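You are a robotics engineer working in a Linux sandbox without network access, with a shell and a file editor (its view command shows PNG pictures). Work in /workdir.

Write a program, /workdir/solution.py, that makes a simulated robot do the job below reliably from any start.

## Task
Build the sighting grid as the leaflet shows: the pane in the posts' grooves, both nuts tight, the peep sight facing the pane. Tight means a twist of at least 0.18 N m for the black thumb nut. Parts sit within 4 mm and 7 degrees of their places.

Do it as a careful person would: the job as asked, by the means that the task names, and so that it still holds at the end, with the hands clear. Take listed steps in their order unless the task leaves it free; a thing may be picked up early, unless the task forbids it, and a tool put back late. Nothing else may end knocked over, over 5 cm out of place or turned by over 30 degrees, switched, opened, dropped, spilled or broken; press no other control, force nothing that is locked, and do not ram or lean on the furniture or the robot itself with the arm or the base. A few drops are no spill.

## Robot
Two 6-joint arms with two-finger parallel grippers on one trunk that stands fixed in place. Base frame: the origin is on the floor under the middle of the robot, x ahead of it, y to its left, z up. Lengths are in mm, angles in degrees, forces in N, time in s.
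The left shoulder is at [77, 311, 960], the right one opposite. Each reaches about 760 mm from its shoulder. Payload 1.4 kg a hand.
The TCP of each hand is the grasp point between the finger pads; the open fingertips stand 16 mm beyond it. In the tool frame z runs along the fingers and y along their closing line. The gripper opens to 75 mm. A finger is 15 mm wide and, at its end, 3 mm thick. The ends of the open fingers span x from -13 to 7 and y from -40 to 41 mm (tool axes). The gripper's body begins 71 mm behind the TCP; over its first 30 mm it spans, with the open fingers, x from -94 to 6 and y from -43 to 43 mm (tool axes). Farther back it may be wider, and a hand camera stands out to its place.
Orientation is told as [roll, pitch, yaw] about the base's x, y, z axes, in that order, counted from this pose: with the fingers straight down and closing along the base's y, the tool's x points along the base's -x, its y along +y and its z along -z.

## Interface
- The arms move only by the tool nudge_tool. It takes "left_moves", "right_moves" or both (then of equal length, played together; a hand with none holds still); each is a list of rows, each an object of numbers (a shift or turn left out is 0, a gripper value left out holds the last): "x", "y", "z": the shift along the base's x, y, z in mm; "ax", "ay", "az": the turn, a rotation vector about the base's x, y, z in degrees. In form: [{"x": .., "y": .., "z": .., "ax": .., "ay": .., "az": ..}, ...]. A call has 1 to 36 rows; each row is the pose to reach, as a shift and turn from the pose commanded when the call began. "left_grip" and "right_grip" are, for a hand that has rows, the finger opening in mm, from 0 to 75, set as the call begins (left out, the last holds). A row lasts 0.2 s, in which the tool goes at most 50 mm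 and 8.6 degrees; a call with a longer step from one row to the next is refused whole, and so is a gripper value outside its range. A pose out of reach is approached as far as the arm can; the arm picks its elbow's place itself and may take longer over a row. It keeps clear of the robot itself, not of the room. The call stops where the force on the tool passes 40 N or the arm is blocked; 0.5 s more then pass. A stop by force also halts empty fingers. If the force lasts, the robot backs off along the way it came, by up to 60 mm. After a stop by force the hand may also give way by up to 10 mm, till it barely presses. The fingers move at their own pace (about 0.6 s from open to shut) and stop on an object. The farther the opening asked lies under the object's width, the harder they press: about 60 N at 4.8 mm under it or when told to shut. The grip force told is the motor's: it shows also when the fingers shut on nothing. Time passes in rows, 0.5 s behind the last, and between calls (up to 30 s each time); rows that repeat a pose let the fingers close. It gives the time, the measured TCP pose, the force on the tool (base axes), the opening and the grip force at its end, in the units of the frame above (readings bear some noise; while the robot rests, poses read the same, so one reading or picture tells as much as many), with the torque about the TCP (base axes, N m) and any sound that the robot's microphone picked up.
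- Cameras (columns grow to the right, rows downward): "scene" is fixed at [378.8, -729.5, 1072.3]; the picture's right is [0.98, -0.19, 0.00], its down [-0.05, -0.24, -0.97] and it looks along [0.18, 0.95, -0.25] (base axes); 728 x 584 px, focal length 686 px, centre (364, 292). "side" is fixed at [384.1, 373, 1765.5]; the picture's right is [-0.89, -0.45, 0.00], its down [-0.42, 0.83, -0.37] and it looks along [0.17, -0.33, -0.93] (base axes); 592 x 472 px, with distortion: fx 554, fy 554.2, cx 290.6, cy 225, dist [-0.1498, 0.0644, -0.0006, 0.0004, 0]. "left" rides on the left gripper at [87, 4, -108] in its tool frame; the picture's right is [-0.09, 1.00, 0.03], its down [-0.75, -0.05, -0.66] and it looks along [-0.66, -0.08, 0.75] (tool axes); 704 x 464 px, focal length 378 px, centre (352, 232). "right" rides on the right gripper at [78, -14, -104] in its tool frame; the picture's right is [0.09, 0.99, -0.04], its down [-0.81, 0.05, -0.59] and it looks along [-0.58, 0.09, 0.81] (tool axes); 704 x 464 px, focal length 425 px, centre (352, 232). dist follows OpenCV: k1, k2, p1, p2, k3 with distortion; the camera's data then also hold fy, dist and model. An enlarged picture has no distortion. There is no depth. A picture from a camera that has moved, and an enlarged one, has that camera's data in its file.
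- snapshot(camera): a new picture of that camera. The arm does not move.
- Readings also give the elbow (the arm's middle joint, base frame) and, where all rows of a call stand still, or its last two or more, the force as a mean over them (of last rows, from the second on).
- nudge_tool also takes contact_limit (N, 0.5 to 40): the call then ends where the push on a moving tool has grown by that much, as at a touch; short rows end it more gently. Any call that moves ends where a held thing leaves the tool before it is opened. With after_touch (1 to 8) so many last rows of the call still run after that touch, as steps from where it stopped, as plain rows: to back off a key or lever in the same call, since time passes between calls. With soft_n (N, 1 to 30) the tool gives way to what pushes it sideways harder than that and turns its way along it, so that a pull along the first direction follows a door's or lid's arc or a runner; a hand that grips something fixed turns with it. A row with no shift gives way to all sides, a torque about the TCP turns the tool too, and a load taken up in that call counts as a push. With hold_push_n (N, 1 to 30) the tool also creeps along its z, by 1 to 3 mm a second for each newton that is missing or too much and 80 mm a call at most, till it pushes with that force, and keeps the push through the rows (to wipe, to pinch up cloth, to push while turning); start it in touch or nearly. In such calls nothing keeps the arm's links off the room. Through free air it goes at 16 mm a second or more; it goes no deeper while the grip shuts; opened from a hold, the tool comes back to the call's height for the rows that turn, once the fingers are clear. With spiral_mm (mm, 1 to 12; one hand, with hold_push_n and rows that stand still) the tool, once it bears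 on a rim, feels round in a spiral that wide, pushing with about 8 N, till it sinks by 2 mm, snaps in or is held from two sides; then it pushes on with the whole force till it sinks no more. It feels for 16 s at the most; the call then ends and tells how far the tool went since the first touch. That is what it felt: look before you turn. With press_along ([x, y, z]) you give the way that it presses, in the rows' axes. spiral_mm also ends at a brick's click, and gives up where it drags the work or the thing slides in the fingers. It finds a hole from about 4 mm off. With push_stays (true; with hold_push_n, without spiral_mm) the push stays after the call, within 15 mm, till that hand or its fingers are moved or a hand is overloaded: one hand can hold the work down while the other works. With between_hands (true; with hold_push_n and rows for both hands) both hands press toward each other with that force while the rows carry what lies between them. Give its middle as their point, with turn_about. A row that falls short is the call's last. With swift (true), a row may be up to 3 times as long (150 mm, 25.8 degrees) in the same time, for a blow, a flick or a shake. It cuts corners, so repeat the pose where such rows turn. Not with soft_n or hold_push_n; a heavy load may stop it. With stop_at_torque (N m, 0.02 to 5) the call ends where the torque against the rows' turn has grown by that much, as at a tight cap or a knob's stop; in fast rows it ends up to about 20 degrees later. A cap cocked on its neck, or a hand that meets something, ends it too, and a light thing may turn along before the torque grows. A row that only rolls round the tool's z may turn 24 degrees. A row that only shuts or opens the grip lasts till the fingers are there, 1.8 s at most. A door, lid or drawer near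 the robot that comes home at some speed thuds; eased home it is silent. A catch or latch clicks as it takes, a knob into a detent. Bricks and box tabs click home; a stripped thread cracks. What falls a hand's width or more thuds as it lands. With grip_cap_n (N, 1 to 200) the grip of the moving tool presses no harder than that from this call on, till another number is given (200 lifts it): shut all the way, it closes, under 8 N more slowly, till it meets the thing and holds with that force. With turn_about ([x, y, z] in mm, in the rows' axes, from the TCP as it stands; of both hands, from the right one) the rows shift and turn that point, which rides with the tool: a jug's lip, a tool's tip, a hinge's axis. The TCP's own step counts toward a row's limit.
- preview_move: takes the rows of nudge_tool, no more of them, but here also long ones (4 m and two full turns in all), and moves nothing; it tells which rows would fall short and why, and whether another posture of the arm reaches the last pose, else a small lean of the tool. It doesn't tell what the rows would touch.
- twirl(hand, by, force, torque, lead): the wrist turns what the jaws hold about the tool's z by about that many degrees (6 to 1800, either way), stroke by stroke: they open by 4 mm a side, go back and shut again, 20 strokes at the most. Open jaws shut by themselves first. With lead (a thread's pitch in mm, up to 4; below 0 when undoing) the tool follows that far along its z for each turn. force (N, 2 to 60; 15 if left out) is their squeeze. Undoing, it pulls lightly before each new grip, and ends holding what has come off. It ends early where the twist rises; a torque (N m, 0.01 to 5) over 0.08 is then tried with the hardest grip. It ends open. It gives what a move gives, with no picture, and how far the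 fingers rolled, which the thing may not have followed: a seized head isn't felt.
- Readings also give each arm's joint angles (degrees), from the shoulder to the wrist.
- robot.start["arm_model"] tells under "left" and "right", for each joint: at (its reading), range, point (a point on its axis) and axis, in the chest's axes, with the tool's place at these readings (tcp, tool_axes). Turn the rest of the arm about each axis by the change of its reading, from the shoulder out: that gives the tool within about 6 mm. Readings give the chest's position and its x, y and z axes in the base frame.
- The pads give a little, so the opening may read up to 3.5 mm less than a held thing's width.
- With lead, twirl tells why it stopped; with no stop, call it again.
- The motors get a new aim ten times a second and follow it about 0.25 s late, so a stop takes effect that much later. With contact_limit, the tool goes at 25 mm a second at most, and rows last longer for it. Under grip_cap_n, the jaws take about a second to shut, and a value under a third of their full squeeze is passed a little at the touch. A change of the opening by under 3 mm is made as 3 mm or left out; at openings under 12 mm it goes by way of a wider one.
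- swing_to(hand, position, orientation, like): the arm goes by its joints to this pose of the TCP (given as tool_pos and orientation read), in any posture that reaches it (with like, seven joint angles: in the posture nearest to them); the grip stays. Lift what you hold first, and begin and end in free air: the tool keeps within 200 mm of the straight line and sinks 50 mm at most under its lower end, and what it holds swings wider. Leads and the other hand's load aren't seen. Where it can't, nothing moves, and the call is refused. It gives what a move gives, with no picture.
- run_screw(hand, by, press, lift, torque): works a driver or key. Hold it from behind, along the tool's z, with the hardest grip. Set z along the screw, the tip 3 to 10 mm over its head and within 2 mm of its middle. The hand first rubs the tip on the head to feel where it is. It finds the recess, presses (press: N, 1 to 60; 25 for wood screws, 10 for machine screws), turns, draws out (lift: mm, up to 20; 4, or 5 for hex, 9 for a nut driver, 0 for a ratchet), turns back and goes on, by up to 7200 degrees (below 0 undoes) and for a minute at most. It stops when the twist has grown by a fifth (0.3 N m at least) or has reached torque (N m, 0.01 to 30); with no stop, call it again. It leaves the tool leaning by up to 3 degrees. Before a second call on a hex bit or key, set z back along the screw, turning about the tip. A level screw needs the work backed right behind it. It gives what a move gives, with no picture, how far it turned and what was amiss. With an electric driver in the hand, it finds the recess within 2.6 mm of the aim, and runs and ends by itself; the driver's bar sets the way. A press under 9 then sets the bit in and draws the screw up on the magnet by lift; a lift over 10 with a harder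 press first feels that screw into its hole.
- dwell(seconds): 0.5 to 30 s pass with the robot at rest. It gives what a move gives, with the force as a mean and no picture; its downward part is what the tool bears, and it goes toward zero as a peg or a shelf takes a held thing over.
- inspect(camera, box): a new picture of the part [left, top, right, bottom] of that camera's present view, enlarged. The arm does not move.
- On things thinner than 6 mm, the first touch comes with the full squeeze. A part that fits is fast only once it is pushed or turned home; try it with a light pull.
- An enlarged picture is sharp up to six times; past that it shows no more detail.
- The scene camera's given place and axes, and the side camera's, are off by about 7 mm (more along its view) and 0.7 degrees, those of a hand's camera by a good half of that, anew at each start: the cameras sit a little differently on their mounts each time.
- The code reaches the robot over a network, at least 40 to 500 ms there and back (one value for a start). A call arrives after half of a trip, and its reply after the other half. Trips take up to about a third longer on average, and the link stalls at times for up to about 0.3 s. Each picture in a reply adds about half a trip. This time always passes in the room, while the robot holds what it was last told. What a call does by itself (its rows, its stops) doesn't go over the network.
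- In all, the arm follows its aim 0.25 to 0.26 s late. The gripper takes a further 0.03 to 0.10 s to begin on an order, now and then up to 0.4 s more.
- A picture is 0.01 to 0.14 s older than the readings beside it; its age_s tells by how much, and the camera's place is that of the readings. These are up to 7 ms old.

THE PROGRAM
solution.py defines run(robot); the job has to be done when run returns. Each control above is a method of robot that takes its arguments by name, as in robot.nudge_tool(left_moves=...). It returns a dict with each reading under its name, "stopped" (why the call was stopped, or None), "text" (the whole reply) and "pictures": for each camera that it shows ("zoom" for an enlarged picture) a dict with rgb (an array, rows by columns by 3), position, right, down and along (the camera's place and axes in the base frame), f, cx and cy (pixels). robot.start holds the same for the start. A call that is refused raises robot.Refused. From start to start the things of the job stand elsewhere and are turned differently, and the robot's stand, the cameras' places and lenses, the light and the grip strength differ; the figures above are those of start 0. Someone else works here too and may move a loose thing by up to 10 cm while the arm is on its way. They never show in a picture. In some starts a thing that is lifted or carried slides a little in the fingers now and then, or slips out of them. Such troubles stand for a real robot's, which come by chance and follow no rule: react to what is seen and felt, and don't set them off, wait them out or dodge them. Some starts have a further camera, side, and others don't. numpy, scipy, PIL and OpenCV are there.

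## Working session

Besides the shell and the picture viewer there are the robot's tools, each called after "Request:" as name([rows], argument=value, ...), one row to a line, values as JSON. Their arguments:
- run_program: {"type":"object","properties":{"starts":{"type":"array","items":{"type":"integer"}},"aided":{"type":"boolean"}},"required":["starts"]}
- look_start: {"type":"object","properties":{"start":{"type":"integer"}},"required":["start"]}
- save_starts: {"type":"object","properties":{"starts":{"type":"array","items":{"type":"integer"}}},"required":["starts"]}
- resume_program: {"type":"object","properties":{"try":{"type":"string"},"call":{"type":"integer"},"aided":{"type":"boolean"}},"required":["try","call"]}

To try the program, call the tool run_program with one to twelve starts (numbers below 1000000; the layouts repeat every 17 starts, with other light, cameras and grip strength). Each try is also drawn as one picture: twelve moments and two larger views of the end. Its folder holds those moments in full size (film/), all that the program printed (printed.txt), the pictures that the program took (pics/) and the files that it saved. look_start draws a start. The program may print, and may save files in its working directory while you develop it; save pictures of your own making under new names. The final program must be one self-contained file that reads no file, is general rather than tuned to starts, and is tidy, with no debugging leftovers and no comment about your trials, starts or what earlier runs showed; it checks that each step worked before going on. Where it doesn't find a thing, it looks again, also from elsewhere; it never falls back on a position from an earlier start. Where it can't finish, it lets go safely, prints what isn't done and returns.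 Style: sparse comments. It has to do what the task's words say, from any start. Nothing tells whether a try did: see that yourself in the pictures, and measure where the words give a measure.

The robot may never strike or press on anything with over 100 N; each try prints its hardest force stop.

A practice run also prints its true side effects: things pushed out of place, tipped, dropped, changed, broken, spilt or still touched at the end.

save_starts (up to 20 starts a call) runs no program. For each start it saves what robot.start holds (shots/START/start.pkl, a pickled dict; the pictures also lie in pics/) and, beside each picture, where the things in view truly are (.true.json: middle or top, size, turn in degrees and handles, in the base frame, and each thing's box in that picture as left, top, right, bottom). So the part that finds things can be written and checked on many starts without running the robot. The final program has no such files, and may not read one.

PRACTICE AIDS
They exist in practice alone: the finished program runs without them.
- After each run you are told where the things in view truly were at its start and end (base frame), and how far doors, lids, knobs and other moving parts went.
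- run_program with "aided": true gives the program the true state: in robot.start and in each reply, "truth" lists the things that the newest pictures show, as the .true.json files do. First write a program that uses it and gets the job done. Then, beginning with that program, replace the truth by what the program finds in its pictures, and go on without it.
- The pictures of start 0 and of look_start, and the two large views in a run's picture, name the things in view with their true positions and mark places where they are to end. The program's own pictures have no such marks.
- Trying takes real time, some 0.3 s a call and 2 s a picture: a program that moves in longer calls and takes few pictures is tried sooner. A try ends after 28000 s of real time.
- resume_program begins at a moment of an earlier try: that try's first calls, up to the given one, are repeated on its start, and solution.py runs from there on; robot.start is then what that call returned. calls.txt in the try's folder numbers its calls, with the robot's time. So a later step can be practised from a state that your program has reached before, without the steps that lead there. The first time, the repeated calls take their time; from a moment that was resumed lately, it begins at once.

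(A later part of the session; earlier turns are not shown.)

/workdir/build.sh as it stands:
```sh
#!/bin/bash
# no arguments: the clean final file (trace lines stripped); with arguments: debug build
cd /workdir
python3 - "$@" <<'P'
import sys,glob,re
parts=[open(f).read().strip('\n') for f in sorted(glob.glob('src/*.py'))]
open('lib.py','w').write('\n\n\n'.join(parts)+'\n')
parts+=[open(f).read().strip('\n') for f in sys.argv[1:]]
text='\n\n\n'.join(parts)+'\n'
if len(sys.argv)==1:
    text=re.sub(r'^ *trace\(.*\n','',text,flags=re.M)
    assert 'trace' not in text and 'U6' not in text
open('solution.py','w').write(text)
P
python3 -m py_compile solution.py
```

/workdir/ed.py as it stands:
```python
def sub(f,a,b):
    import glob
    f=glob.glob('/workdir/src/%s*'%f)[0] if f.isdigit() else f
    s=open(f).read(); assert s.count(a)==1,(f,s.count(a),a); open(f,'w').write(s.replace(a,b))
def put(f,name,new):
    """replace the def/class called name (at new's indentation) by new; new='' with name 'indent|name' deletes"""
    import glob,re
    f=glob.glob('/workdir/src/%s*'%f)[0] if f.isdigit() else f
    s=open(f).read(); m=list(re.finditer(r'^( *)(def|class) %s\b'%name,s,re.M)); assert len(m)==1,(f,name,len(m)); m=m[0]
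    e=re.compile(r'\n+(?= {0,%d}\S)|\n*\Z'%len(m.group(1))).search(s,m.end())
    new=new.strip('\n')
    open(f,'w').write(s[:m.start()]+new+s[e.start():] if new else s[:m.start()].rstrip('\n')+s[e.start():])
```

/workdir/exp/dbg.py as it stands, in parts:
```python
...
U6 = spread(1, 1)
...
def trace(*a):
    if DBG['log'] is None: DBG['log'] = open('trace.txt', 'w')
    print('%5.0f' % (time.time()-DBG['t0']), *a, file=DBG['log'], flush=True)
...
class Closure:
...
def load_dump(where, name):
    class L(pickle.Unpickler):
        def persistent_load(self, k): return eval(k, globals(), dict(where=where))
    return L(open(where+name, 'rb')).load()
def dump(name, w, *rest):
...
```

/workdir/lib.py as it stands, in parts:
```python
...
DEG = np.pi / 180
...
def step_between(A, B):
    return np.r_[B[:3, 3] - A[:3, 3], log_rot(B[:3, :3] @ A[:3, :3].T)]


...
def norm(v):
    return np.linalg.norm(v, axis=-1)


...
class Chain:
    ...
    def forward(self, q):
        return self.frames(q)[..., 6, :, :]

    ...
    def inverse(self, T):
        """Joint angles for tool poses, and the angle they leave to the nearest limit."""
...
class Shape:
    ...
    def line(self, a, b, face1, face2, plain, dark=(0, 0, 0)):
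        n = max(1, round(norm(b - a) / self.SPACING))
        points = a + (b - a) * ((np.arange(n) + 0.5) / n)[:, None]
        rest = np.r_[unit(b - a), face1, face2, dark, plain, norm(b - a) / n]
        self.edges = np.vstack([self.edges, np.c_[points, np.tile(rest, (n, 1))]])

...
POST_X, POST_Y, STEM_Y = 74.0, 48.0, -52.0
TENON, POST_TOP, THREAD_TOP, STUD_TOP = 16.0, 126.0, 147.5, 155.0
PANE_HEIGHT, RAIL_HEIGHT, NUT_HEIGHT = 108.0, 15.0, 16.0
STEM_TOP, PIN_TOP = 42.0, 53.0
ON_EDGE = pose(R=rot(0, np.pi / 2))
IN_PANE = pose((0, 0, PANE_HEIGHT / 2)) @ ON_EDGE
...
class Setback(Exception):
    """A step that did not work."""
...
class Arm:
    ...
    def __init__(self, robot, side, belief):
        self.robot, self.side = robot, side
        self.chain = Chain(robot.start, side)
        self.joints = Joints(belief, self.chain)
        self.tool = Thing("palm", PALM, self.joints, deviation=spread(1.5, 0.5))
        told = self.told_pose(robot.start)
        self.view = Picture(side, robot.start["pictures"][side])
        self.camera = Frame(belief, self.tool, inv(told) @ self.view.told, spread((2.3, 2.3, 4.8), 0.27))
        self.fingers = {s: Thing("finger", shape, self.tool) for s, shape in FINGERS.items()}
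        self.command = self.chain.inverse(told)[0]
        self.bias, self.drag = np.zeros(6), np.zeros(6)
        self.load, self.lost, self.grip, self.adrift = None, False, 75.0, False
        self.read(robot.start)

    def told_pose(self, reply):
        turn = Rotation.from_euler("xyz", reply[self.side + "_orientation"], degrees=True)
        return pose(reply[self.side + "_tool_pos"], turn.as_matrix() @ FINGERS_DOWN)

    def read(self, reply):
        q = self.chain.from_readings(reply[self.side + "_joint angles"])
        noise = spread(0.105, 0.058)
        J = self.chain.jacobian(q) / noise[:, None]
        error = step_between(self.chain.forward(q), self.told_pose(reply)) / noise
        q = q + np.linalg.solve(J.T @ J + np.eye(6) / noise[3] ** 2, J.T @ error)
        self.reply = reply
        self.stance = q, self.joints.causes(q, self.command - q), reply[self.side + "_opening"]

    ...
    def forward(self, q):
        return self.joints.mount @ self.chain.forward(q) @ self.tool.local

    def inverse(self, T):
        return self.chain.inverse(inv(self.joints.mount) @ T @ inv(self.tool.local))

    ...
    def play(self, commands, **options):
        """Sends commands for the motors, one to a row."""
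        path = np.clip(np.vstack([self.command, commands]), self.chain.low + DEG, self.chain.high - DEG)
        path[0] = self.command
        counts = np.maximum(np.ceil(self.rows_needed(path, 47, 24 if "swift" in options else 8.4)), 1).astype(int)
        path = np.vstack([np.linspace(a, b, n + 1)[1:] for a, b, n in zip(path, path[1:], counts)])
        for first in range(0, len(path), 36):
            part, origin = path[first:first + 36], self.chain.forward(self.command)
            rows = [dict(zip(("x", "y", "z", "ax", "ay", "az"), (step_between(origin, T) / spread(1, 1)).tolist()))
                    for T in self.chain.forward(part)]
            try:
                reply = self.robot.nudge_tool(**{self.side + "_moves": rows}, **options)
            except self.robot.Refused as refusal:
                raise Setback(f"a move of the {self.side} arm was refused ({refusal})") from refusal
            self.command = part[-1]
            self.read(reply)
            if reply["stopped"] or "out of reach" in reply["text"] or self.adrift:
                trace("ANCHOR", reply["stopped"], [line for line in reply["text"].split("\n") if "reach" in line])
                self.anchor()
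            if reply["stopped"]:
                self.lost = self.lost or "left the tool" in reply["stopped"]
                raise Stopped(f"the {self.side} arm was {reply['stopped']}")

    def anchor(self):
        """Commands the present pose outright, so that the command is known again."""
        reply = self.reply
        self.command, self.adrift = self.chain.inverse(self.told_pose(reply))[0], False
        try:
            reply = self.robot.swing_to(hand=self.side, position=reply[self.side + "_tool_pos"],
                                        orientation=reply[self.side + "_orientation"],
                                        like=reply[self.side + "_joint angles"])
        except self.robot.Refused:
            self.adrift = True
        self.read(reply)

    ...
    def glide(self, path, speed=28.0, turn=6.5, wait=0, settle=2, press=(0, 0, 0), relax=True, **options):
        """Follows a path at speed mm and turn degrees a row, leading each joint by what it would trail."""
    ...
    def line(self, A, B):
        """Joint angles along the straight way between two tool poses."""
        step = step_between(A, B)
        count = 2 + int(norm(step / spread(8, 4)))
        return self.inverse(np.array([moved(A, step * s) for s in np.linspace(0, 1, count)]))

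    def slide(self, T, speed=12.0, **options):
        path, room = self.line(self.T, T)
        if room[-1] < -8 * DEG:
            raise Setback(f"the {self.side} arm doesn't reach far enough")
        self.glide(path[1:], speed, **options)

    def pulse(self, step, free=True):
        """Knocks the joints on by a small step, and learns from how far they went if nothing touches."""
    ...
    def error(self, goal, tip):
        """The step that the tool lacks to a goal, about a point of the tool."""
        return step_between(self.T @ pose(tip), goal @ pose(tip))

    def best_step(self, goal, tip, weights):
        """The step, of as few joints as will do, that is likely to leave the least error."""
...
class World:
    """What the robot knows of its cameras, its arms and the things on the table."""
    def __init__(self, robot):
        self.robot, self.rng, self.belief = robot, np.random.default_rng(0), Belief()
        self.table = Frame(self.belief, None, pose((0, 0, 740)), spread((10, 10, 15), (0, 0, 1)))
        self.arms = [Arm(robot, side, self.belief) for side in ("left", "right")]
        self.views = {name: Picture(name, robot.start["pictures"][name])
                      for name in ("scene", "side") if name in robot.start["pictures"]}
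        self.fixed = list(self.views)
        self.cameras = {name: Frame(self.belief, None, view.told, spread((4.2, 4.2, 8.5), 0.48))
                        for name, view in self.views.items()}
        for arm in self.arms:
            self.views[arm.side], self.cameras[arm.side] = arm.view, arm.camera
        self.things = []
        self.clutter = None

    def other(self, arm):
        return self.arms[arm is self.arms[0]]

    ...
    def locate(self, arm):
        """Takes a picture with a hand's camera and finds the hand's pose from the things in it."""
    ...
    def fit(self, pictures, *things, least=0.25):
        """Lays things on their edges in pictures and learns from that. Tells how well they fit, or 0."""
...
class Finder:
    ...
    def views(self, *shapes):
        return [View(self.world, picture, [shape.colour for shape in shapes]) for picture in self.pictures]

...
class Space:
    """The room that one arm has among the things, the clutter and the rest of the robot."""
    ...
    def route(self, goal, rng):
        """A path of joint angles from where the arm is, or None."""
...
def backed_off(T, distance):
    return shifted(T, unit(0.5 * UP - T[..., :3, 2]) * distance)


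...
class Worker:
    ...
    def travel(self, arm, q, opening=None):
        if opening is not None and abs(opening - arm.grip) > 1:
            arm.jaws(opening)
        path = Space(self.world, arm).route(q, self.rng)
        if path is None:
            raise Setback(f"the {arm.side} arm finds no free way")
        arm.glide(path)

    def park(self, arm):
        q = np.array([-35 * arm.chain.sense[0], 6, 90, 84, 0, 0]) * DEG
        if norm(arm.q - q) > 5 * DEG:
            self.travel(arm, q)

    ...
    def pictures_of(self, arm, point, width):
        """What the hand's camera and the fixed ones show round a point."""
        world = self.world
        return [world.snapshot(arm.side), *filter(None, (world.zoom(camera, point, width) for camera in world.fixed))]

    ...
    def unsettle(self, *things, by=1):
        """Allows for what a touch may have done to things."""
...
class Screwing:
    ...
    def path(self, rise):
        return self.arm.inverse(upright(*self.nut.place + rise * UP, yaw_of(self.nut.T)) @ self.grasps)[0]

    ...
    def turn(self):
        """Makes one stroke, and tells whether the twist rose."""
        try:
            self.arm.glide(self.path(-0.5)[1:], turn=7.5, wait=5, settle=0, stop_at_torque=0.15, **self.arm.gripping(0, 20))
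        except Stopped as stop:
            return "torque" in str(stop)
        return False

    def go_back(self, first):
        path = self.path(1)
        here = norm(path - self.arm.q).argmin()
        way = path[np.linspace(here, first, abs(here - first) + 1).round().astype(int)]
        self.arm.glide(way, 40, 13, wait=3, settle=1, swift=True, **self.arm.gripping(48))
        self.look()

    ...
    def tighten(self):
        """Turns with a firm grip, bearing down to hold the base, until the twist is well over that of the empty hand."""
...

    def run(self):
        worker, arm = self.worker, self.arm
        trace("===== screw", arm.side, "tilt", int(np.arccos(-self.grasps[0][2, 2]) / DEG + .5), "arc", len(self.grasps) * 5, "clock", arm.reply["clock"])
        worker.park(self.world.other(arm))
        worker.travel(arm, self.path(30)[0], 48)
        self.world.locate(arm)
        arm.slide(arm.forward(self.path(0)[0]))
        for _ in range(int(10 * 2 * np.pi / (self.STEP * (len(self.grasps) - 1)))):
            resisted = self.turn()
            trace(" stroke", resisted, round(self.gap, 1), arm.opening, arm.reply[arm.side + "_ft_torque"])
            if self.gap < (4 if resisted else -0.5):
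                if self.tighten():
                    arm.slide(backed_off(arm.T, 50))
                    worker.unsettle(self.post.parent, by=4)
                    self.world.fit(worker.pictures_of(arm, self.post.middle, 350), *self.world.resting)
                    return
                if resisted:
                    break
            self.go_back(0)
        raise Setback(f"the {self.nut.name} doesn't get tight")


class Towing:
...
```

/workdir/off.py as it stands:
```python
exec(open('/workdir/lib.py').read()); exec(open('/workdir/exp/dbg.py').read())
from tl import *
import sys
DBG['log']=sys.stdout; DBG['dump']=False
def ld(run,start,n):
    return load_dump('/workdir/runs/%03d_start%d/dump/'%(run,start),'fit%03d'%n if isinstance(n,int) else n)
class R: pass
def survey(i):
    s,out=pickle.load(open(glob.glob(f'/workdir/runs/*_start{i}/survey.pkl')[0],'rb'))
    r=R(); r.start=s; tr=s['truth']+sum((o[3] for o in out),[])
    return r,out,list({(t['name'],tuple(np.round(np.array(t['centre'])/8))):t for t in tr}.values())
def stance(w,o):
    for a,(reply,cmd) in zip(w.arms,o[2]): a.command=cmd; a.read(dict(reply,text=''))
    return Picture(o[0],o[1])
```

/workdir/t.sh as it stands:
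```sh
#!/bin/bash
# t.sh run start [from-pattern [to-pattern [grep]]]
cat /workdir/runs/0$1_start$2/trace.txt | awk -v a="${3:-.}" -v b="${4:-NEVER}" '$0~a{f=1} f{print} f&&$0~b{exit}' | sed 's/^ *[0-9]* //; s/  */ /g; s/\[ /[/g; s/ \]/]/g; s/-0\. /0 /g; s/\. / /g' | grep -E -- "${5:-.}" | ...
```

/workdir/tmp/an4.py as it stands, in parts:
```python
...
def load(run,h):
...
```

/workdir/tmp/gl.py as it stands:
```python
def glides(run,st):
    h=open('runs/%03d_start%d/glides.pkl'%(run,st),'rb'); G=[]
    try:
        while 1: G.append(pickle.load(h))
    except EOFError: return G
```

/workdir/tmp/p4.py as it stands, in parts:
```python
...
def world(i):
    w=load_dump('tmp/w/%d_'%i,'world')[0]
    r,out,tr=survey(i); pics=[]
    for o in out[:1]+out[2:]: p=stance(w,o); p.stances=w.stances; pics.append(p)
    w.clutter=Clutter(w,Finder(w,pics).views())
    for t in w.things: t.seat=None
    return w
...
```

```bash
cd /workdir && export OMP_NUM_THREADS=1 OPENBLAS_NUM_THREADS=1; (cat tmp/p5.py tmp/gl.py; cat <<'E'
w=ld(43,1015,'step1')[0]
specs=[(43,1015,1),(43,1015,0),(42,1012,0),(42,1009,0),(43,1018,1),(42,1006,1),(42,1010,1),(42,1014,1),(40,23,1),(43,1020,1)]
im=np.full((100*len(specs),1300,3),255,np.uint8)
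for j,(r,s,k) in enumerate(specs):
    a=w.arms[k]; G=[g for g in glides(r,s) if g[0]==a.side][:210]
    E=np.array([step_between(a.chain.forward(g[2][-1]),a.chain.forward(g[3]))/U6 for g in G]); y0=100*j+50
    for d in (-5,0,5): cv2.line(im,(0,y0+6*d),(1300,y0+6*d),(0,0,0) if d==0 else (210,210,210),1)
    cv2.putText(im,'%d %s'%(s,a.side),(1190,y0-35),0,.5,(0,0,0))
    for i,g in enumerate(G):
        if g[4]==40: cv2.line(im,(6*i,y0+40),(6*i,y0+48),(0,0,0),2)
        if np.abs(g[2][:,3]).max()>84.5*DEG: cv2.line(im,(6*i,y0-40),(6*i,y0-48),(255,0,255),2)
    for c,col in enumerate(((0,0,255),(0,160,0),(255,0,0))):
        cv2.polylines(im,[np.c_[6*np.arange(len(E)),y0-6*np.clip(E[:,c],-8,8)].astype(np.int32)],False,col,1,16)
cv2.imwrite('tmp/a.png',im)
E
)|python3 -
```

```text
(no output)
```

View /workdir/tmp/a.png

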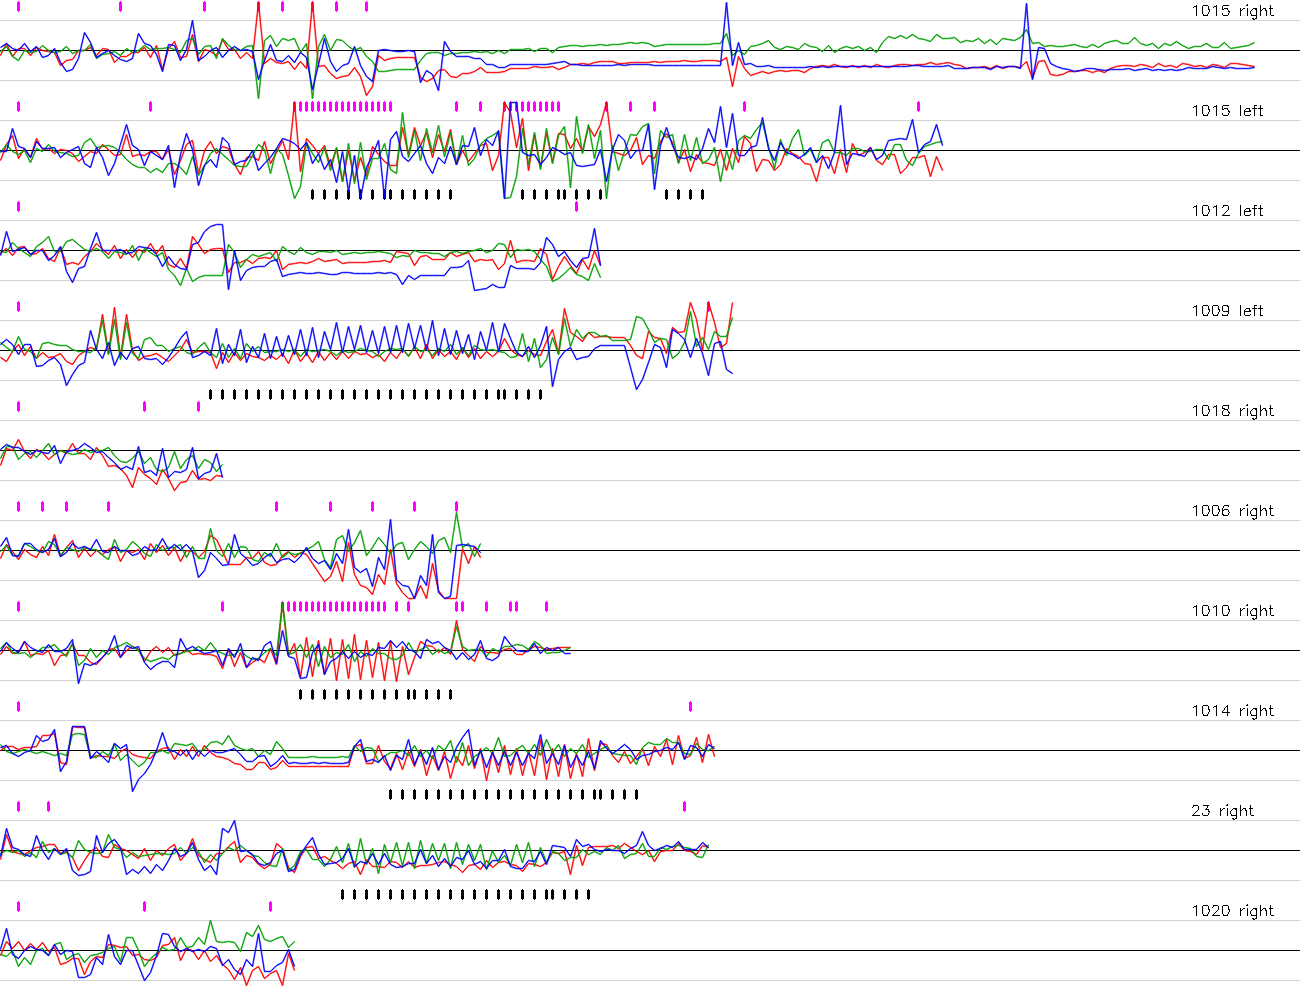

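```bash
cd /workdir; cat > exp/drift.py <<'E'
def run(robot):
    w = World(robot); a = w.arms[1]; rng = np.random.default_rng(1)
    Q = np.array([(0,15,95,60,0,0),(20,20,90,55,-20,60),(-20,10,100,70,20,-70),(5,5,85,50,0,100)])*DEG
    for phase in (0, 1):
        E = []; M = []
        for k in range(48):
            if phase:
                T = a.T; c = a.reply['clock']; a.anchor(); M.append(np.r_[step_between(T, a.T)/U6, a.reply['clock']-c])
            a.glide([Q[k % 4]]); E.append(step_between(a.forward(Q[k % 4]), a.T)/U6)
        E = np.array(E); print('phase', phase); print(E.reshape(-1, 8, 6).mean(1).round(1)); print('sd', E.std(0).round(2))
    print('anchor moves', np.mean(M, 0), np.std(M, 0), np.abs(M).max(0))
    for phase in range(3):
        for k in range(30): a.pulse(rng.choice((-1, 1), 6)*0.2*DEG)
        E = []
        for k in range(4): a.glide([Q[k]]); E.append(step_between(a.forward(Q[k]), a.T)/U6)
        print('after pulses', np.mean(E, 0).round(1))
E
./build.sh exp/dbg.py exp/drift.py
```

```text
(no output)
```

Request:
run_program(starts=[1015,1018], aided=true)

```text
start 1015: the program ran to its end; ended at 659 s after 246 calls; force stops 0; side effects: none; picture: runs/046_start1015/film.png
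truly, at the start (base frame, mm): grid frame base middle [403.0, -57.0, 751.0], turned -91.0 degrees; grooved post middle [343.0, -262.0, 823.0], turned -66.0 degrees; grooved post middle [404.0, -249.0, 823.0], turned -175.0 degrees; grid pane middle [363.0, 111.0, 798.0], turned -15.0 degrees; top rail middle [520.0, -83.0, 748.0], turned -95.0 degrees; sight stem middle [295.0, 41.0, 767.0], turned -37.0 degrees; peep sight middle [305.0, 244.0, 762.0], turned -150.0 degrees; black thumb nut middle [226.0, -166.0, 748.0], turned -51.0 degrees; black thumb nut middle [271.0, -81.0, 748.0], turned 158.0 degrees; pane holder middle [364.0, 113.0, 752.0], turned -105.0 degrees; wooden palm middle [446.0, 261.0, 788.0], turned -79.0 degrees; thick thumb middle [348.0, 296.0, 768.0], turned -77.0 degrees; post holder middle [404.0, -249.0, 751.0], turned -78.0 degrees; brass column middle [465.0, -357.0, 817.0], turned -36.0 degrees; column holder middle [465.0, -357.0, 754.0], turned -36.0 degrees; prism arm middle [268.0, -410.0, 755.0], turned -116.0 degrees
truly, at the end (base frame, mm): grid frame base middle [403.0, -57.0, 751.0], turned -91.0 degrees; grooved post middle [343.0, -262.0, 823.0], turned -66.0 degrees; grooved post middle [404.0, -249.0, 823.0], turned -175.0 degrees; grid pane middle [363.0, 111.0, 798.0], turned -15.0 degrees; top rail middle [520.0, -83.0, 748.0], turned -95.0 degrees; sight stem middle [295.0, 41.0, 767.0], turned -37.0 degrees; peep sight middle [305.0, 244.0, 762.0], turned -150.0 degrees; black thumb nut middle [226.0, -166.0, 748.0], turned -51.0 degrees; black thumb nut middle [271.0, -81.0, 748.0], turned 158.0 degrees; pane holder middle [364.0, 113.0, 752.0], turned -105.0 degrees; wooden palm middle [446.0, 261.0,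 788.0], turned -79.0 degrees; thick thumb middle [348.0, 296.0, 768.0], turned -77.0 degrees; brass column middle [465.0, -357.0, 817.0], turned -36.0 degrees; leaflet middle [659.0, -92.0, 873.0], turned -97.0 degrees; post holder middle [404.0, -249.0, 751.0], turned -78.0 degrees; column holder middle [465.0, -357.0, 754.0], turned -36.0 degrees
phase 0
[[-0.3  0.1 -0.2 -0.  -0.1 -0. ]
 [-0.3 -0.2 -0.3 -0.   0.1  0. ]
 [-0.1  0.5 -0.1 -0.   0.1  0. ]
 [-0.6  1.   0.3 -0.   0.1  0.1]
 [-0.5  1.1  0.3 -0.   0.1  0.1]
 [-0.1  1.5  1.  -0.   0.   0.1]]
sd [0.74 1.17 0.86 0.25 0.2  0.11]
phase 1
[[-0.3 -0.2 -0.3 -0.   0.  -0. ]
 [-0.  -0.5 -0.   0.  -0.  -0.1]
 [-0.3 -0.1 -0.1  0.1 -0.  -0.1]
 [-0.4 -0.1 -0.4 -0.   0.  -0.1]
 [-0.6 -0.3 -0.1 -0.  -0.  -0. ]
 [-0.4  0.2 -0.3 -0.   0.  -0. ]]
sd [0.91 0.79 0.82 0.25 0.2  0.08]
anchor moves [ 0.03  0.17  0.05 -0.02 -0.    0.04  0.85] [0.26 0.39 0.1  0.05 0.03 0.08 0.07] [1.21 1.38 0.3  0.14 0.08 0.4  1.1 ]
after pulses [-0.   0.1 -0.7  0.   0.  -0. ]
after pulses [ 0.4 -0.5 -0.3  0.   0.   0.1]
after pulses [ 0.5  0.   0.3  0.  -0.   0. ]

start 1018: the program ran to its end; ended at 662 s after 246 calls; force stops 0; side effects: none; picture: runs/046_start1018/film.png
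truly, at the start (base frame, mm): grid frame base middle [489.0, 113.0, 745.0], turned -73.0 degrees; grooved post middle [369.0, 319.0, 817.0], turned 27.0 degrees; grooved post middle [429.0, 336.0, 817.0], turned 3.0 degrees; grid pane middle [505.0, -49.0, 792.0], turned 24.0 degrees; top rail middle [308.0, 109.0, 742.0], turned 103.0 degrees; sight stem middle [581.0, 333.0, 743.0], turned 39.0 degrees; peep sight middle [275.0, 354.0, 756.0], turned -15.0 degrees; black thumb nut middle [366.0, -94.0, 742.0], turned 72.0 degrees; black thumb nut middle [293.0, -24.0, 742.0], turned -114.0 degrees; thick thumb middle [333.0, 470.0, 762.0], turned -46.0 degrees; post holder middle [429.0, 336.0, 745.0], turned -75.0 degrees; pane holder middle [505.0, -47.0, 746.0], turned -66.0 degrees; prism arm middle [396.0, -217.0, 749.0], turned -51.0 degrees; brass column middle [545.0, -177.0, 811.0], turned -76.0 degrees; wooden palm middle [493.0, 483.0, 782.0], turned -139.0 degrees; column holder middle [545.0, -177.0, 748.0], turned -76.0 degrees
truly, at the end (base frame, mm): grid frame base middle [489.0, 113.0, 745.0], turned -73.0 degrees; grooved post middle [369.0, 319.0, 817.0], turned 27.0 degrees; grooved post middle [429.0, 336.0, 817.0], turned 3.0 degrees; grid pane middle [505.0, -49.0, 792.0], turned 24.0 degrees; top rail middle [308.0, 109.0, 742.0], turned 103.0 degrees; sight stem middle [581.0, 333.0, 743.0], turned 39.0 degrees; peep sight middle [275.0, 354.0, 756.0], turned -15.0 degrees; black thumb nut middle [366.0, -94.0, 742.0], turned 72.0 degrees; black thumb nut middle [293.0, -24.0, 742.0], turned -114.0 degrees; thick thumb middle [333.0, 470.0, 762.0], turned -46.0 degrees; brass column middle [545.0, -177.0, 811.0], turned -76.0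 degrees; post holder middle [429.0, 336.0, 745.0], turned -75.0 degrees; column holder middle [545.0, -177.0, 748.0], turned -76.0 degrees; wooden palm middle [493.0, 483.0, 782.0], turned -139.0 degrees; prism arm middle [396.0, -217.0, 749.0], turned -51.0 degrees; pane holder middle [505.0, -47.0, 746.0], turned -66.0 degrees
phase 0
[[-0.2 -0.6 -0.7 -0.   0.1 -0.2]
 [-0.5 -0.  -0.4 -0.  -0.  -0.1]
 [-0.2 -0.1 -1.1 -0.   0.  -0.1]
 [-0.1 -0.4 -0.8 -0.  -0.  -0.1]
 [-0.  -0.3 -0.9 -0.1  0.  -0. ]
 [-0.2 -0.5 -1.4 -0.1  0.1 -0. ]]
sd [0.45 0.91 0.64 0.24 0.13 0.11]
phase 1
[[-0.1 -0.3 -0.6  0.   0.1 -0.1]
 [-0.3 -0.1 -0.5  0.   0.  -0. ]
 [ 0.1 -0.3 -0.3 -0.  -0.  -0. ]
 [-0.6 -0.4 -0.3  0.  -0.  -0. ]
 [-0.2 -0.3 -0.6  0.   0.1 -0.1]
 [ 0.  -0.2 -0.2 -0.   0.   0. ]]
sd [0.72 0.75 0.79 0.22 0.19 0.09]
anchor moves [ 0.02  0.17  0.04 -0.03 -0.01  0.02  0.83] [0.14 0.32 0.12 0.04 0.02 0.04 0.05] [0.34 0.98 0.5  0.14 0.09 0.13 0.9 ]
after pulses [-0.5 -0.2 -0.   0.1  0.1 -0. ]
after pulses [-0.5  0.3 -0.9  0.1  0.2 -0. ]
after pulses [ 0.1 -0.2  0.2  0.  -0.1 -0. ]
```

```bash
cd /workdir && cat > exp/drift.py <<'E'
def run(robot):
    w = World(robot); b, a = w.arms
    Q = np.array([(0,15,95,60,0,0),(-15,6,90,80,0,0)])*DEG
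    for phase in ('none', 'swing', 'stop', 'both+reset'):
        E = []; F = []; a.anchor(); b.anchor()
        for k in range(5):
            a.glide([Q[0]]); e = step_between(a.forward(Q[0]), a.T)/U6; a.glide([Q[1]]); E.append((e+step_between(a.forward(Q[1]), a.T)/U6)/2)
            if phase in ('stop', 'both+reset'):
                r = robot.nudge_tool(left_moves=[dict(az=5*j) for j in range(1, 8)], stop_at_torque=0.02)
                if not r['stopped']: r = robot.nudge_tool(left_moves=[dict(z=5*j) for j in range(1, 8)], contact_limit=0.5)
                if k == 0: print(r['stopped'])
                b.command = b.chain.inverse(b.told_pose(r))[0]; b.read(r)
            if phase in ('swing', 'both+reset'): b.anchor()
            if phase == 'both+reset': a.command = a.chain.inverse(a.told_pose(b.reply))[0]
            b.glide([Q[0]]); F.append(step_between(b.forward(Q[0]), b.T)/U6)
        print(phase); print(np.c_[np.array(E)[:, :3], np.array(F)[:, :3]].round(1))
E
./build.sh exp/dbg.py exp/drift.py
```

```text
(no output)
```

Request:
run_program(starts=[1015], aided=true)

```text
start 1015: the program ran to its end; ended at 208 s after 98 calls; force stops 0; side effects: none; picture: runs/047_start1015/film.png
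truly, at the start (base frame, mm): grid frame base middle [403.0, -57.0, 751.0], turned -91.0 degrees; grooved post middle [343.0, -262.0, 823.0], turned -66.0 degrees; grooved post middle [404.0, -249.0, 823.0], turned -175.0 degrees; grid pane middle [363.0, 111.0, 798.0], turned -15.0 degrees; top rail middle [520.0, -83.0, 748.0], turned -95.0 degrees; sight stem middle [295.0, 41.0, 767.0], turned -37.0 degrees; peep sight middle [305.0, 244.0, 762.0], turned -150.0 degrees; black thumb nut middle [226.0, -166.0, 748.0], turned -51.0 degrees; black thumb nut middle [271.0, -81.0, 748.0], turned 158.0 degrees; pane holder middle [364.0, 113.0, 752.0], turned -105.0 degrees; wooden palm middle [446.0, 261.0, 788.0], turned -79.0 degrees; thick thumb middle [348.0, 296.0, 768.0], turned -77.0 degrees; post holder middle [404.0, -249.0, 751.0], turned -78.0 degrees; brass column middle [465.0, -357.0, 817.0], turned -36.0 degrees; column holder middle [465.0, -357.0, 754.0], turned -36.0 degrees; prism arm middle [268.0, -410.0, 755.0], turned -116.0 degrees
truly, at the end (base frame, mm): grid frame base middle [403.0, -57.0, 751.0], turned -91.0 degrees; grooved post middle [343.0, -262.0, 823.0], turned -66.0 degrees; grooved post middle [404.0, -249.0, 823.0], turned -175.0 degrees; grid pane middle [363.0, 111.0, 798.0], turned -15.0 degrees; top rail middle [520.0, -83.0, 748.0], turned -95.0 degrees; sight stem middle [295.0, 41.0, 767.0], turned -37.0 degrees; peep sight middle [305.0, 244.0, 762.0], turned -150.0 degrees; black thumb nut middle [226.0, -166.0, 748.0], turned -51.0 degrees; black thumb nut middle [271.0, -81.0, 748.0], turned 158.0 degrees; wooden palm middle [446.0, 261.0, 788.0], turned -79.0 degrees; thick thumb middle [348.0, 296.0, 768.0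], turned -77.0 degrees; brass column middle [465.0, -357.0, 817.0], turned -36.0 degrees; pane holder middle [364.0, 113.0, 752.0], turned -105.0 degrees; prism arm middle [268.0, -410.0, 755.0], turned -116.0 degrees; wrist stand middle [359.0, 513.0, 771.0], turned -48.0 degrees; column holder middle [465.0, -357.0, 754.0], turned -36.0 degrees
none
[[-0.5 -1.3  0.5  0.2 -1.2  0.1]
 [ 0.   0.  -0.4 -1.  -1.2  0.5]
 [-1.4 -0.6 -0.3  0.5 -1.  -1.4]
 [-0.5 -0.  -0.3 -0.6 -1.   0.3]
 [-0.8 -0.4 -0.3  0.8 -0.8 -0.7]]
swing
[[ 0.  -0.3 -0.2 -1.1 -0.9 -0.5]
 [-0.1 -0.1  0.8  0.8 -0.7  1.2]
 [-0.9  0.2 -0.7 -1.9 -1.  -1.8]
 [-0.8  0.  -0.6 -0.9 -0.6 -1.1]
 [-0.4 -0.1  0.2 -0.5 -0.7 -0.4]]
stopped in row 2 (left hand): the force on the tool changed by as much as was asked; the commanded pose now lies on the row's line, as far along as the tool got
stop
[[-1.1  0.3  0.1  3.2  3.8 -1.1]
 [-3.1 -0.8  0.1  3.6  2.6  1.2]
 [-4.5 -1.7 -0.2  2.4  3.1 -1.8]
 [-6.7 -2.3 -0.4  3.1  2.8 -1.9]
 [-7.8 -3.7 -1.2  1.3  2.5 -0.1]]
stopped in row 3 (left hand): the force on the tool changed by as much as was asked; the commanded pose now lies on the row's line, as far along as the tool got
both+reset
[[-1.1 -0.8 -1.  -0.1  0.7 -0.1]
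 [-0.6  0.  -0.1 -0.   0.2 -1. ]
 [-0.6  0.2 -0.3  0.5  1.2  0.1]
 [ 0.  -0.4 -0.1  0.1  0.1 -1.8]
 [-0.6  0.7  0.4 -0.2  1.7 -1. ]]
```

```bash
cd /workdir; sed -i -E 's/(self\.)?world\.other\((arm|move\.arm)\)/\2.other/g' src/*.py && python3 - <<'E'
from ed import *
put('60','other','')
sub('60','''        for arm in self.arms:
            self.views[arm.side], self.cameras[arm.side] = arm.view, arm.camera
''','''        for arm, other in itertools.permutations(self.arms):
            self.views[arm.side], self.cameras[arm.side], arm.other = arm.view, arm.camera, other
''')
sub('50','self.load, self.lost, self.grip, self.adrift = None, False, 75.0, False','self.other, self.load, self.lost, self.grip, self.adrift = None, None, False, 75.0, False')
sub('50','''            if reply["stopped"] or "out of reach" in reply["text"] or self.adrift:
                trace("ANCHOR", reply["stopped"], [line for line in reply["text"].split("\\n") if "reach" in line])
                self.anchor()
            if reply["stopped"]:
''','''            if reply["stopped"] or "out of reach" in reply["text"]:
                trace("ANCHOR", reply["stopped"], [line for line in reply["text"].split("\\n") if "reach" in line])
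                self.command, self.adrift = self.told_angles(reply), True
            if self.adrift:
                self.anchor()
            if reply["stopped"]:
                # A stop sets the idle arm's command to its measured pose, too.
                self.other.command = self.other.told_angles(reply)
''')
put('50','anchor','''
    def anchor(self):
        """Commands the present pose outright, so that the command is known again."""
        here = self.reply
        with contextlib.suppress(self.robot.Refused):
            reply = self.robot.swing_to(hand=self.side, position=here[self.side + "_tool_pos"],
                                        orientation=here[self.side + "_orientation"], like=here[self.side + "_joint angles"])
            self.command, self.adrift = self.told_angles(here), False
            self.read(reply)
''')
sub('50','''    def read(self, reply):''','''    def told_angles(self, reply):
        return self.chain.inverse(self.told_pose(reply))[0]

    def read(self, reply):''')
sub('50','self.command = self.chain.inverse(told)[0]','self.command = self.told_angles(robot.start)')
put('50','inch','''
    def inch(self, goal, tip, weights, pulses=12):
        """Pulses until the weighted error at the tip is under 1."""
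        glides = 0
        for _ in range(pulses):
            if norm(weights @ self.error(goal, tip)) < 1:
                return
            step = self.best_step(goal, tip, weights)
            if np.abs(step).max() < 0.8 * DEG:
                self.pulse(0.85 * step)
            elif (glides := glides + 1) == 3:
                self.anchor()
            else:
                self.glide([self.q + step], 12)
''')
put('85','run','''
    def run(self):
        worker, arm, tries = self.worker, self.arm, 3
        trace("===== screw", arm.side, "tilt", int(np.arccos(-self.grasps[0][2, 2]) / DEG + .5), "arc", len(self.grasps) * 5, "clock", arm.reply["clock"])
        worker.park(arm.other)
        worker.travel(arm, self.path(30)[0], 48)
        self.world.locate(arm)
        arm.slide(arm.forward(self.path(0)[0]))
        for _ in range(int(10 * 2 * np.pi / (self.STEP * (len(self.grasps) - 1)))):
            resisted = self.turn()
            trace(" stroke", resisted, round(self.gap, 1), arm.opening, arm.reply[arm.side + "_ft_torque"])
            if self.gap < (4 if resisted else -0.5):
                if self.tighten():
                    arm.glide(arm.line(arm.T, backed_off(arm.T, 40))[0][1:], 12)
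                    worker.unsettle(self.post.parent, by=4)
                    self.world.fit(worker.pictures_of(arm, self.post.middle, 350), *self.world.resting)
                    return
                if not (tries := tries - resisted):
                    break
            self.go_back(0)
        raise Setback(f"the {self.nut.name} doesn't get tight")
''')
sub('exp/dbg.py',"    return L(open(where+name, 'rb')).load()","""    out = L(open(where+name, 'rb')).load()
    for a, b in itertools.permutations(out[0].arms): a.other = b
    return out""")
E
grep -n "inch(\|\.other\b" src/*.py | cut -c1-170; ./t.sh 43 1015 'STEP 8' 'stroke' | head; grep -c "stroke False [0-9.-]* 0.0" runs/04*/trace.txt | grep -v ":0"
```

```text
src/50_arm.py:35:        self.other, self.load, self.lost, self.grip, self.adrift = None, None, False, 75.0, False
src/50_arm.py:128:                self.other.command = self.other.told_angles(reply)
src/50_arm.py:212:    def inch(self, goal, tip, weights, pulses=12):
src/60_world.py:14:            self.views[arm.side], self.cameras[arm.side], arm.other = arm.view, arm.camera, other
src/70_plan.py:11:        other = arm.other
src/80_work.py:36:        centres, radii = arm.other.body(busy, 50)
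src/80_work.py:83:        arm.inch(goal, PINCH, axes_of(goal).T / spread((2, 1, 2), 2)[:, None], 6)
src/80_work.py:154:        pictures += filter(None, (world.zoom(arm.other.side, end, 80) for end in ends))
src/80_work.py:174:            arm.inch(goal, tip, weights)
src/80_work.py:244:            self.watch(arm.other, mouth[:3, 3], busy, mouth[:3, 1] if thing.shape is PANE else None)
src/80_work.py:272:        self.park(move.arm.other)
src/85_screw.py:84:        worker.park(arm.other)
src/87_tow.py:82:        worker.park(arm.other)
src/87_tow.py:130:        worker.park(arm.other)
STEP 8 clock 767.0
===== screw left tilt 10 arc 205 clock 744.4
 fit 250 all left base 0.94 lder 0.70 post 0.47 pane 0.21 nut 0.70 stem 0.78 ight 0.67 rail 0.64
 stroke False 2.0 0.0 [0.02, -0.01, -0.04]
runs/042_start1008/trace.txt:1
runs/043_start1015/trace.txt:1
runs/043_start1018/trace.txt:1
```

```bash
cd /workdir && export OMP_NUM_THREADS=1 OPENBLAS_NUM_THREADS=1; ./build.sh exp/dbg.py; for r in 042_start1008 043_start1018; do grep -B6 -A4 "stroke False [0-9.-]* 0.0" runs/$r/trace.txt | cut -c7-140; done; (cat tmp/p5.py tmp/gl.py; cat <<'E'
w=ld(43,1015,'step1')[0]; a=w.arms[0]
G=[g for g in glides(43,1015) if g[0]=='left']
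for k in (49,50,51,52,84,85,86,87,88): g=G[k]; print(k,(step_between(a.chain.forward(g[2][-1]),a.chain.forward(g[3]))/U6).round(1),(g[2][-1]/DEG).round(),(g[3]/DEG).round(),g[4])
E
)|python3 -
```

```text
  fit 247 nut ri:68/0.69 sc:150/0.47 si:91/0.46 le:170/0.52 [-0.5 -0.2  0.3  0.1 -0.8 -1.1]
guess nut [443.  58. 891.] 0 80 0.55
RESULT nut [-0.47 -0.24  0.31  0.15 -0.78 -1.14] [0.33 0.33]
STEP 8 clock 740.2
===== screw left tilt 10 arc 220 clock 717.1
  fit 248 all left base 0.86 lder 0.62 rail 0.89 nut 0.61 stem 0.59 ight 0.52
 stroke False 6.8 0.0 [-0.07, -0.01, -0.05]
  fit 249 all left nut 0.69 post 0.82 base 0.84 rail 0.48
 stroke False 6.6 24.9 [0.01, 0.04, -0.01]
  fit 250 all left nut 0.68 post 0.88 base 0.83 rail 0.69
 stroke False 6.2 24.9 [0.03, 0.06, -0.03]
  fit 340 nut le:76/0.67 sc:84/0.40 si:56/0.69 ri:168/0.56 [ 1.2  1.   0.1 -0.6 -0.9  1.9]
guess nut [513. 197. 893.] 1 49 0.6
RESULT nut [ 1.22  0.97  0.11 -0.58 -0.85  1.9 ] [0.05 0.05]
STEP 6 clock 367.9
===== screw left tilt 10 arc 220 clock 367.9
  fit 341 all left base 0.71 lder 0.60 rail 0.71 nut 0.61 stem 0.57 ight 0.60
 stroke False 6.5 0.0 [0.0, -0.07, -0.04]
  fit 342 all left nut 0.61 post 0.39 base 0.92 rail 0.41
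 stroke False 6.2 24.6 [0.02, 0.09, 0.0]
  fit 343 all left nut 0.63 post 0.13 base 0.78 rail 0.49
 stroke False 5.6 24.6 [0.02, -0.03, -0.03]
49 [ 31.6 -22.3   1.1  -4.8  -7.1   0.3] [-35.  56.  31.  95.  -9. -92.] [-35.  57.  29.  87. -10. -92.] 28.0
50 [-3.5 -6.2  0.1 -0.6  0.1 -0.6] [-35.  53.  43.  85.  -9. -92.] [-36.  53.  43.  85.  -9. -92.] 12.0
51 [ 2.   1.2  1.3  1.4 -1.3 -0.9] [-38.  53.  44.  85.  10.  95.] [-38.  53.  44.  85.   8.  96.] 28.0
52 [ 0.7 -0.6 -2.3  0.2  0.3  0.2] [-35.  53.  42.  86.  -9. -92.] [-35.  54.  41.  86.  -9. -92.] 40
84 [ 23.3 -20.2 -13.1  -3.1  -4.9  -0.1] [-35.  56.  32.  94.  -9. -97.] [-35.  58.  32.  87. -10. -97.] 28.0
85 [ 6.2 -7.9 15.1 -3.  -2.4  0.6] [-35.  53.  45.  84.  -9. -96.] [-35.  51.  44.  83.  -8. -97.] 12.0
86 [ 0.5 -4.5 13.5 -0.7 -1.5 -1.3] [-38.  52.  45.  85.  10. 101.] [-38.  51.  44.  86.  10. 102.] 28.0
87 [ 5.2  3.6 -0.5  0.2 -0.2  1. ] [-35.  53.  44.  85.  -9. -96.] [-34.  54.  43.  85. -10. -96.] 40
88 [-3.4 -2.4 -0.8  0.3  0.4 -0. ] [-38.  52.  45.  85.  10. 100.] [-38.  52.  45.  85.  10. 100.] 28.0
```

```bash
cd /workdir && python3 - <<'E'
from ed import *
sub('85','''        worker.travel(arm, self.path(30)[0], 48)
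        self.world.locate(arm)
        arm.slide(arm.forward(self.path(0)[0]))
''','''        worker.travel(arm, self.path(0)[0] + self.RAISED, 48)
        self.world.locate(arm)
        arm.glide(self.path(0)[0] + np.outer((0.8, 0), self.RAISED), 10)
''')
sub('85','arm.glide(arm.line(arm.T, backed_off(arm.T, 40))[0][1:], 12)','arm.glide([arm.q + self.RAISED], 12)')
sub('85','''STUD_TOP

    def __init__''','''STUD_TOP
    RAISED = np.array([0, -5, 0, 0, 0, 0]) * DEG

    def __init__''')
sub('80','path = Space(self.world, arm).route(q, self.rng)','path = Space(self.world, arm).route(np.clip(q, arm.chain.low + DEG, arm.chain.high - DEG), self.rng)')
E
./build.sh exp/dbg.py; rm -rf runs/040_*/dump runs/042_*/dump runs/044_*/dump; df -h /workdir | tail -1; cat src/65_search.py | sed -n '100,196p'
```

```text
/dev/vda        252G   13G   69G  16% /
        best[near] = 0
    return places


class Finder:
    """Finds things in a set of wide pictures. With leniency they may lie askew."""

    def __init__(self, world, pictures, leniency):
        self.world, self.pictures, self.leniency, self.sound = world, pictures, leniency, world.belief.state()

    def views(self, *shapes):
        return [View(self.world, picture, [shape.colour for shape in shapes]) for picture in self.pictures]

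    def register(self):
        """Fits the cameras' poses to all things that are known."""
        world = self.world
        for picture in sorted(self.pictures, key=lambda p: -sum(map(len, world.outlines([p], world.resting)))):
            with world.recalled(picture):
                world.fit([picture], *world.resting, least=0.3)
        # One belief that suits all pictures at once serves the search, but strains what is learnt of the arms.
        self.sound = world.belief.state()
        world.fit(self.pictures, *world.resting)

    def confirms(self, thing):
        """Whether a thing is in a hand, or is seen where it is believed to be."""
        world = self.world
        if thing not in world.resting:
            return thing in world.things
        score = world.agreement(self.pictures, thing)
        trace("confirm", thing.name, round(score, 2))
        return score > (0.48 if thing.shape in HANDLING and not thing.seat else 0.27)

    def start_afresh(self, state):
        """Counts the pictures just once, from the belief before them and the things' present places."""
        world = self.world
        places = [(thing, thing.parent, thing.local) for thing in world.resting]
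        world.belief.restore(state)
        for thing, parent, local in places:
            on_table = parent is world.table
            world.put(thing, parent.T @ local, spread((1.5, 1.5, 0.25), (0, 0, 60 / thing.shape.radius)) if on_table else spread((0.7, 0.7, 0.4), (1, 1, 2)), parent)
        self.register()

    def first(self, thing):
        """Finds a large thing picture by picture, while the cameras' poses are still rough."""
        world, start = self.world, self.world.belief.state()
        seen = [(score, poses[0], view) for view in self.views(thing.shape)
                for score, poses in guesses([view], thing.shape, world.table.place[2])[:2]]
        seen.sort(key=lambda guess: -guess[0])

        def near(T):
            return [i for i, (_, B, _) in enumerate(seen)
                    if norm(B[:3, 3] - T[:3, 3]) < 110 and abs(wrap(yaw_of(B) - yaw_of(T), np.pi)) < 0.3]

        while seen:
            group = max((near(T) for _, T, _ in seen), key=lambda group: sum(seen[i][0] ** 3 for i in group))
            world.put(thing, seen[group[0]][1], spread((100, 100, 0), (0, 0, 30)))
            for _, T, view in (seen[i] for i in group[:8]):
                before = world.belief.state()
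                with world.recalled(view.picture) as camera:
                    T = camera.T @ inv(view.eye) @ T
                    thing.confine(camera, T @ upright(0, 0, 0, np.pi * (T[:3, 0] @ thing.T[:3, 0] < 0)), spread(15, (20, 20, 8)))
                    if world.fit([view.picture], thing) < 0.4:
                        world.belief.restore(before)
            if world.turn_right(self.pictures, thing, 2) > 1:
                self.register()
                return True
            world.belief.restore(start)
            seen = [guess for i, guess in enumerate(seen) if i not in group]
        return False

    def places(self, shape):
        """Where on the table a thing of some shape may be."""
        taken = Boxes([(thing.T, *box) for thing in self.world.things for box in thing.shape.boxes])
        return guesses(self.views(shape, *{part for part, _ in shape.berths}), shape, self.world.table.place[2], taken)

    def find(self, thing):
        """Looks for a thing that lies about. It takes more to believe that it is on its side."""
        world, shape = self.world, thing.shape
        tries = [(0.8, thing.T)] + [(colours, T) for colours, poses in self.places(shape) for T in poses]
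        odds = [0.3 * min(colours - 0.8, 0.1) - 0.06 * (tilt_of(T) > 0.5) for colours, T in tries]
        deviation = spread((5, 5, 0), (0, 0, min(400 / shape.radius, 12))) + self.leniency * spread((0, 0, 2), (3, 3, 0))
        if world.choose(self.pictures, thing, [T for _, T in tries], deviation, 0.36, 0.53, odds=odds) and abs(thing.T[2, 2]) < 0.5:
            end_for_end = pose(np.sum(shape.boxes[0], 0) * UP, rot(0, np.pi))
            world.choose(self.pictures, thing, [thing.T, thing.T @ end_for_end], deviation / 2, 0.25)
        return thing in world.things

    def among(self, thing, seats):
        """Looks for a part in the seats where it may stand."""
        deviation = spread(1, (2, 2, 8 if thing.shape is POST else 2))
        for seat in seats:
            poses = [seat.where()] + [thing.T] * (seat is thing.seat)
            if self.world.choose(self.pictures, thing, poses, deviation, 0.3, 1, seat.holder):
                thing.seat = seat
                return True
        return False
```

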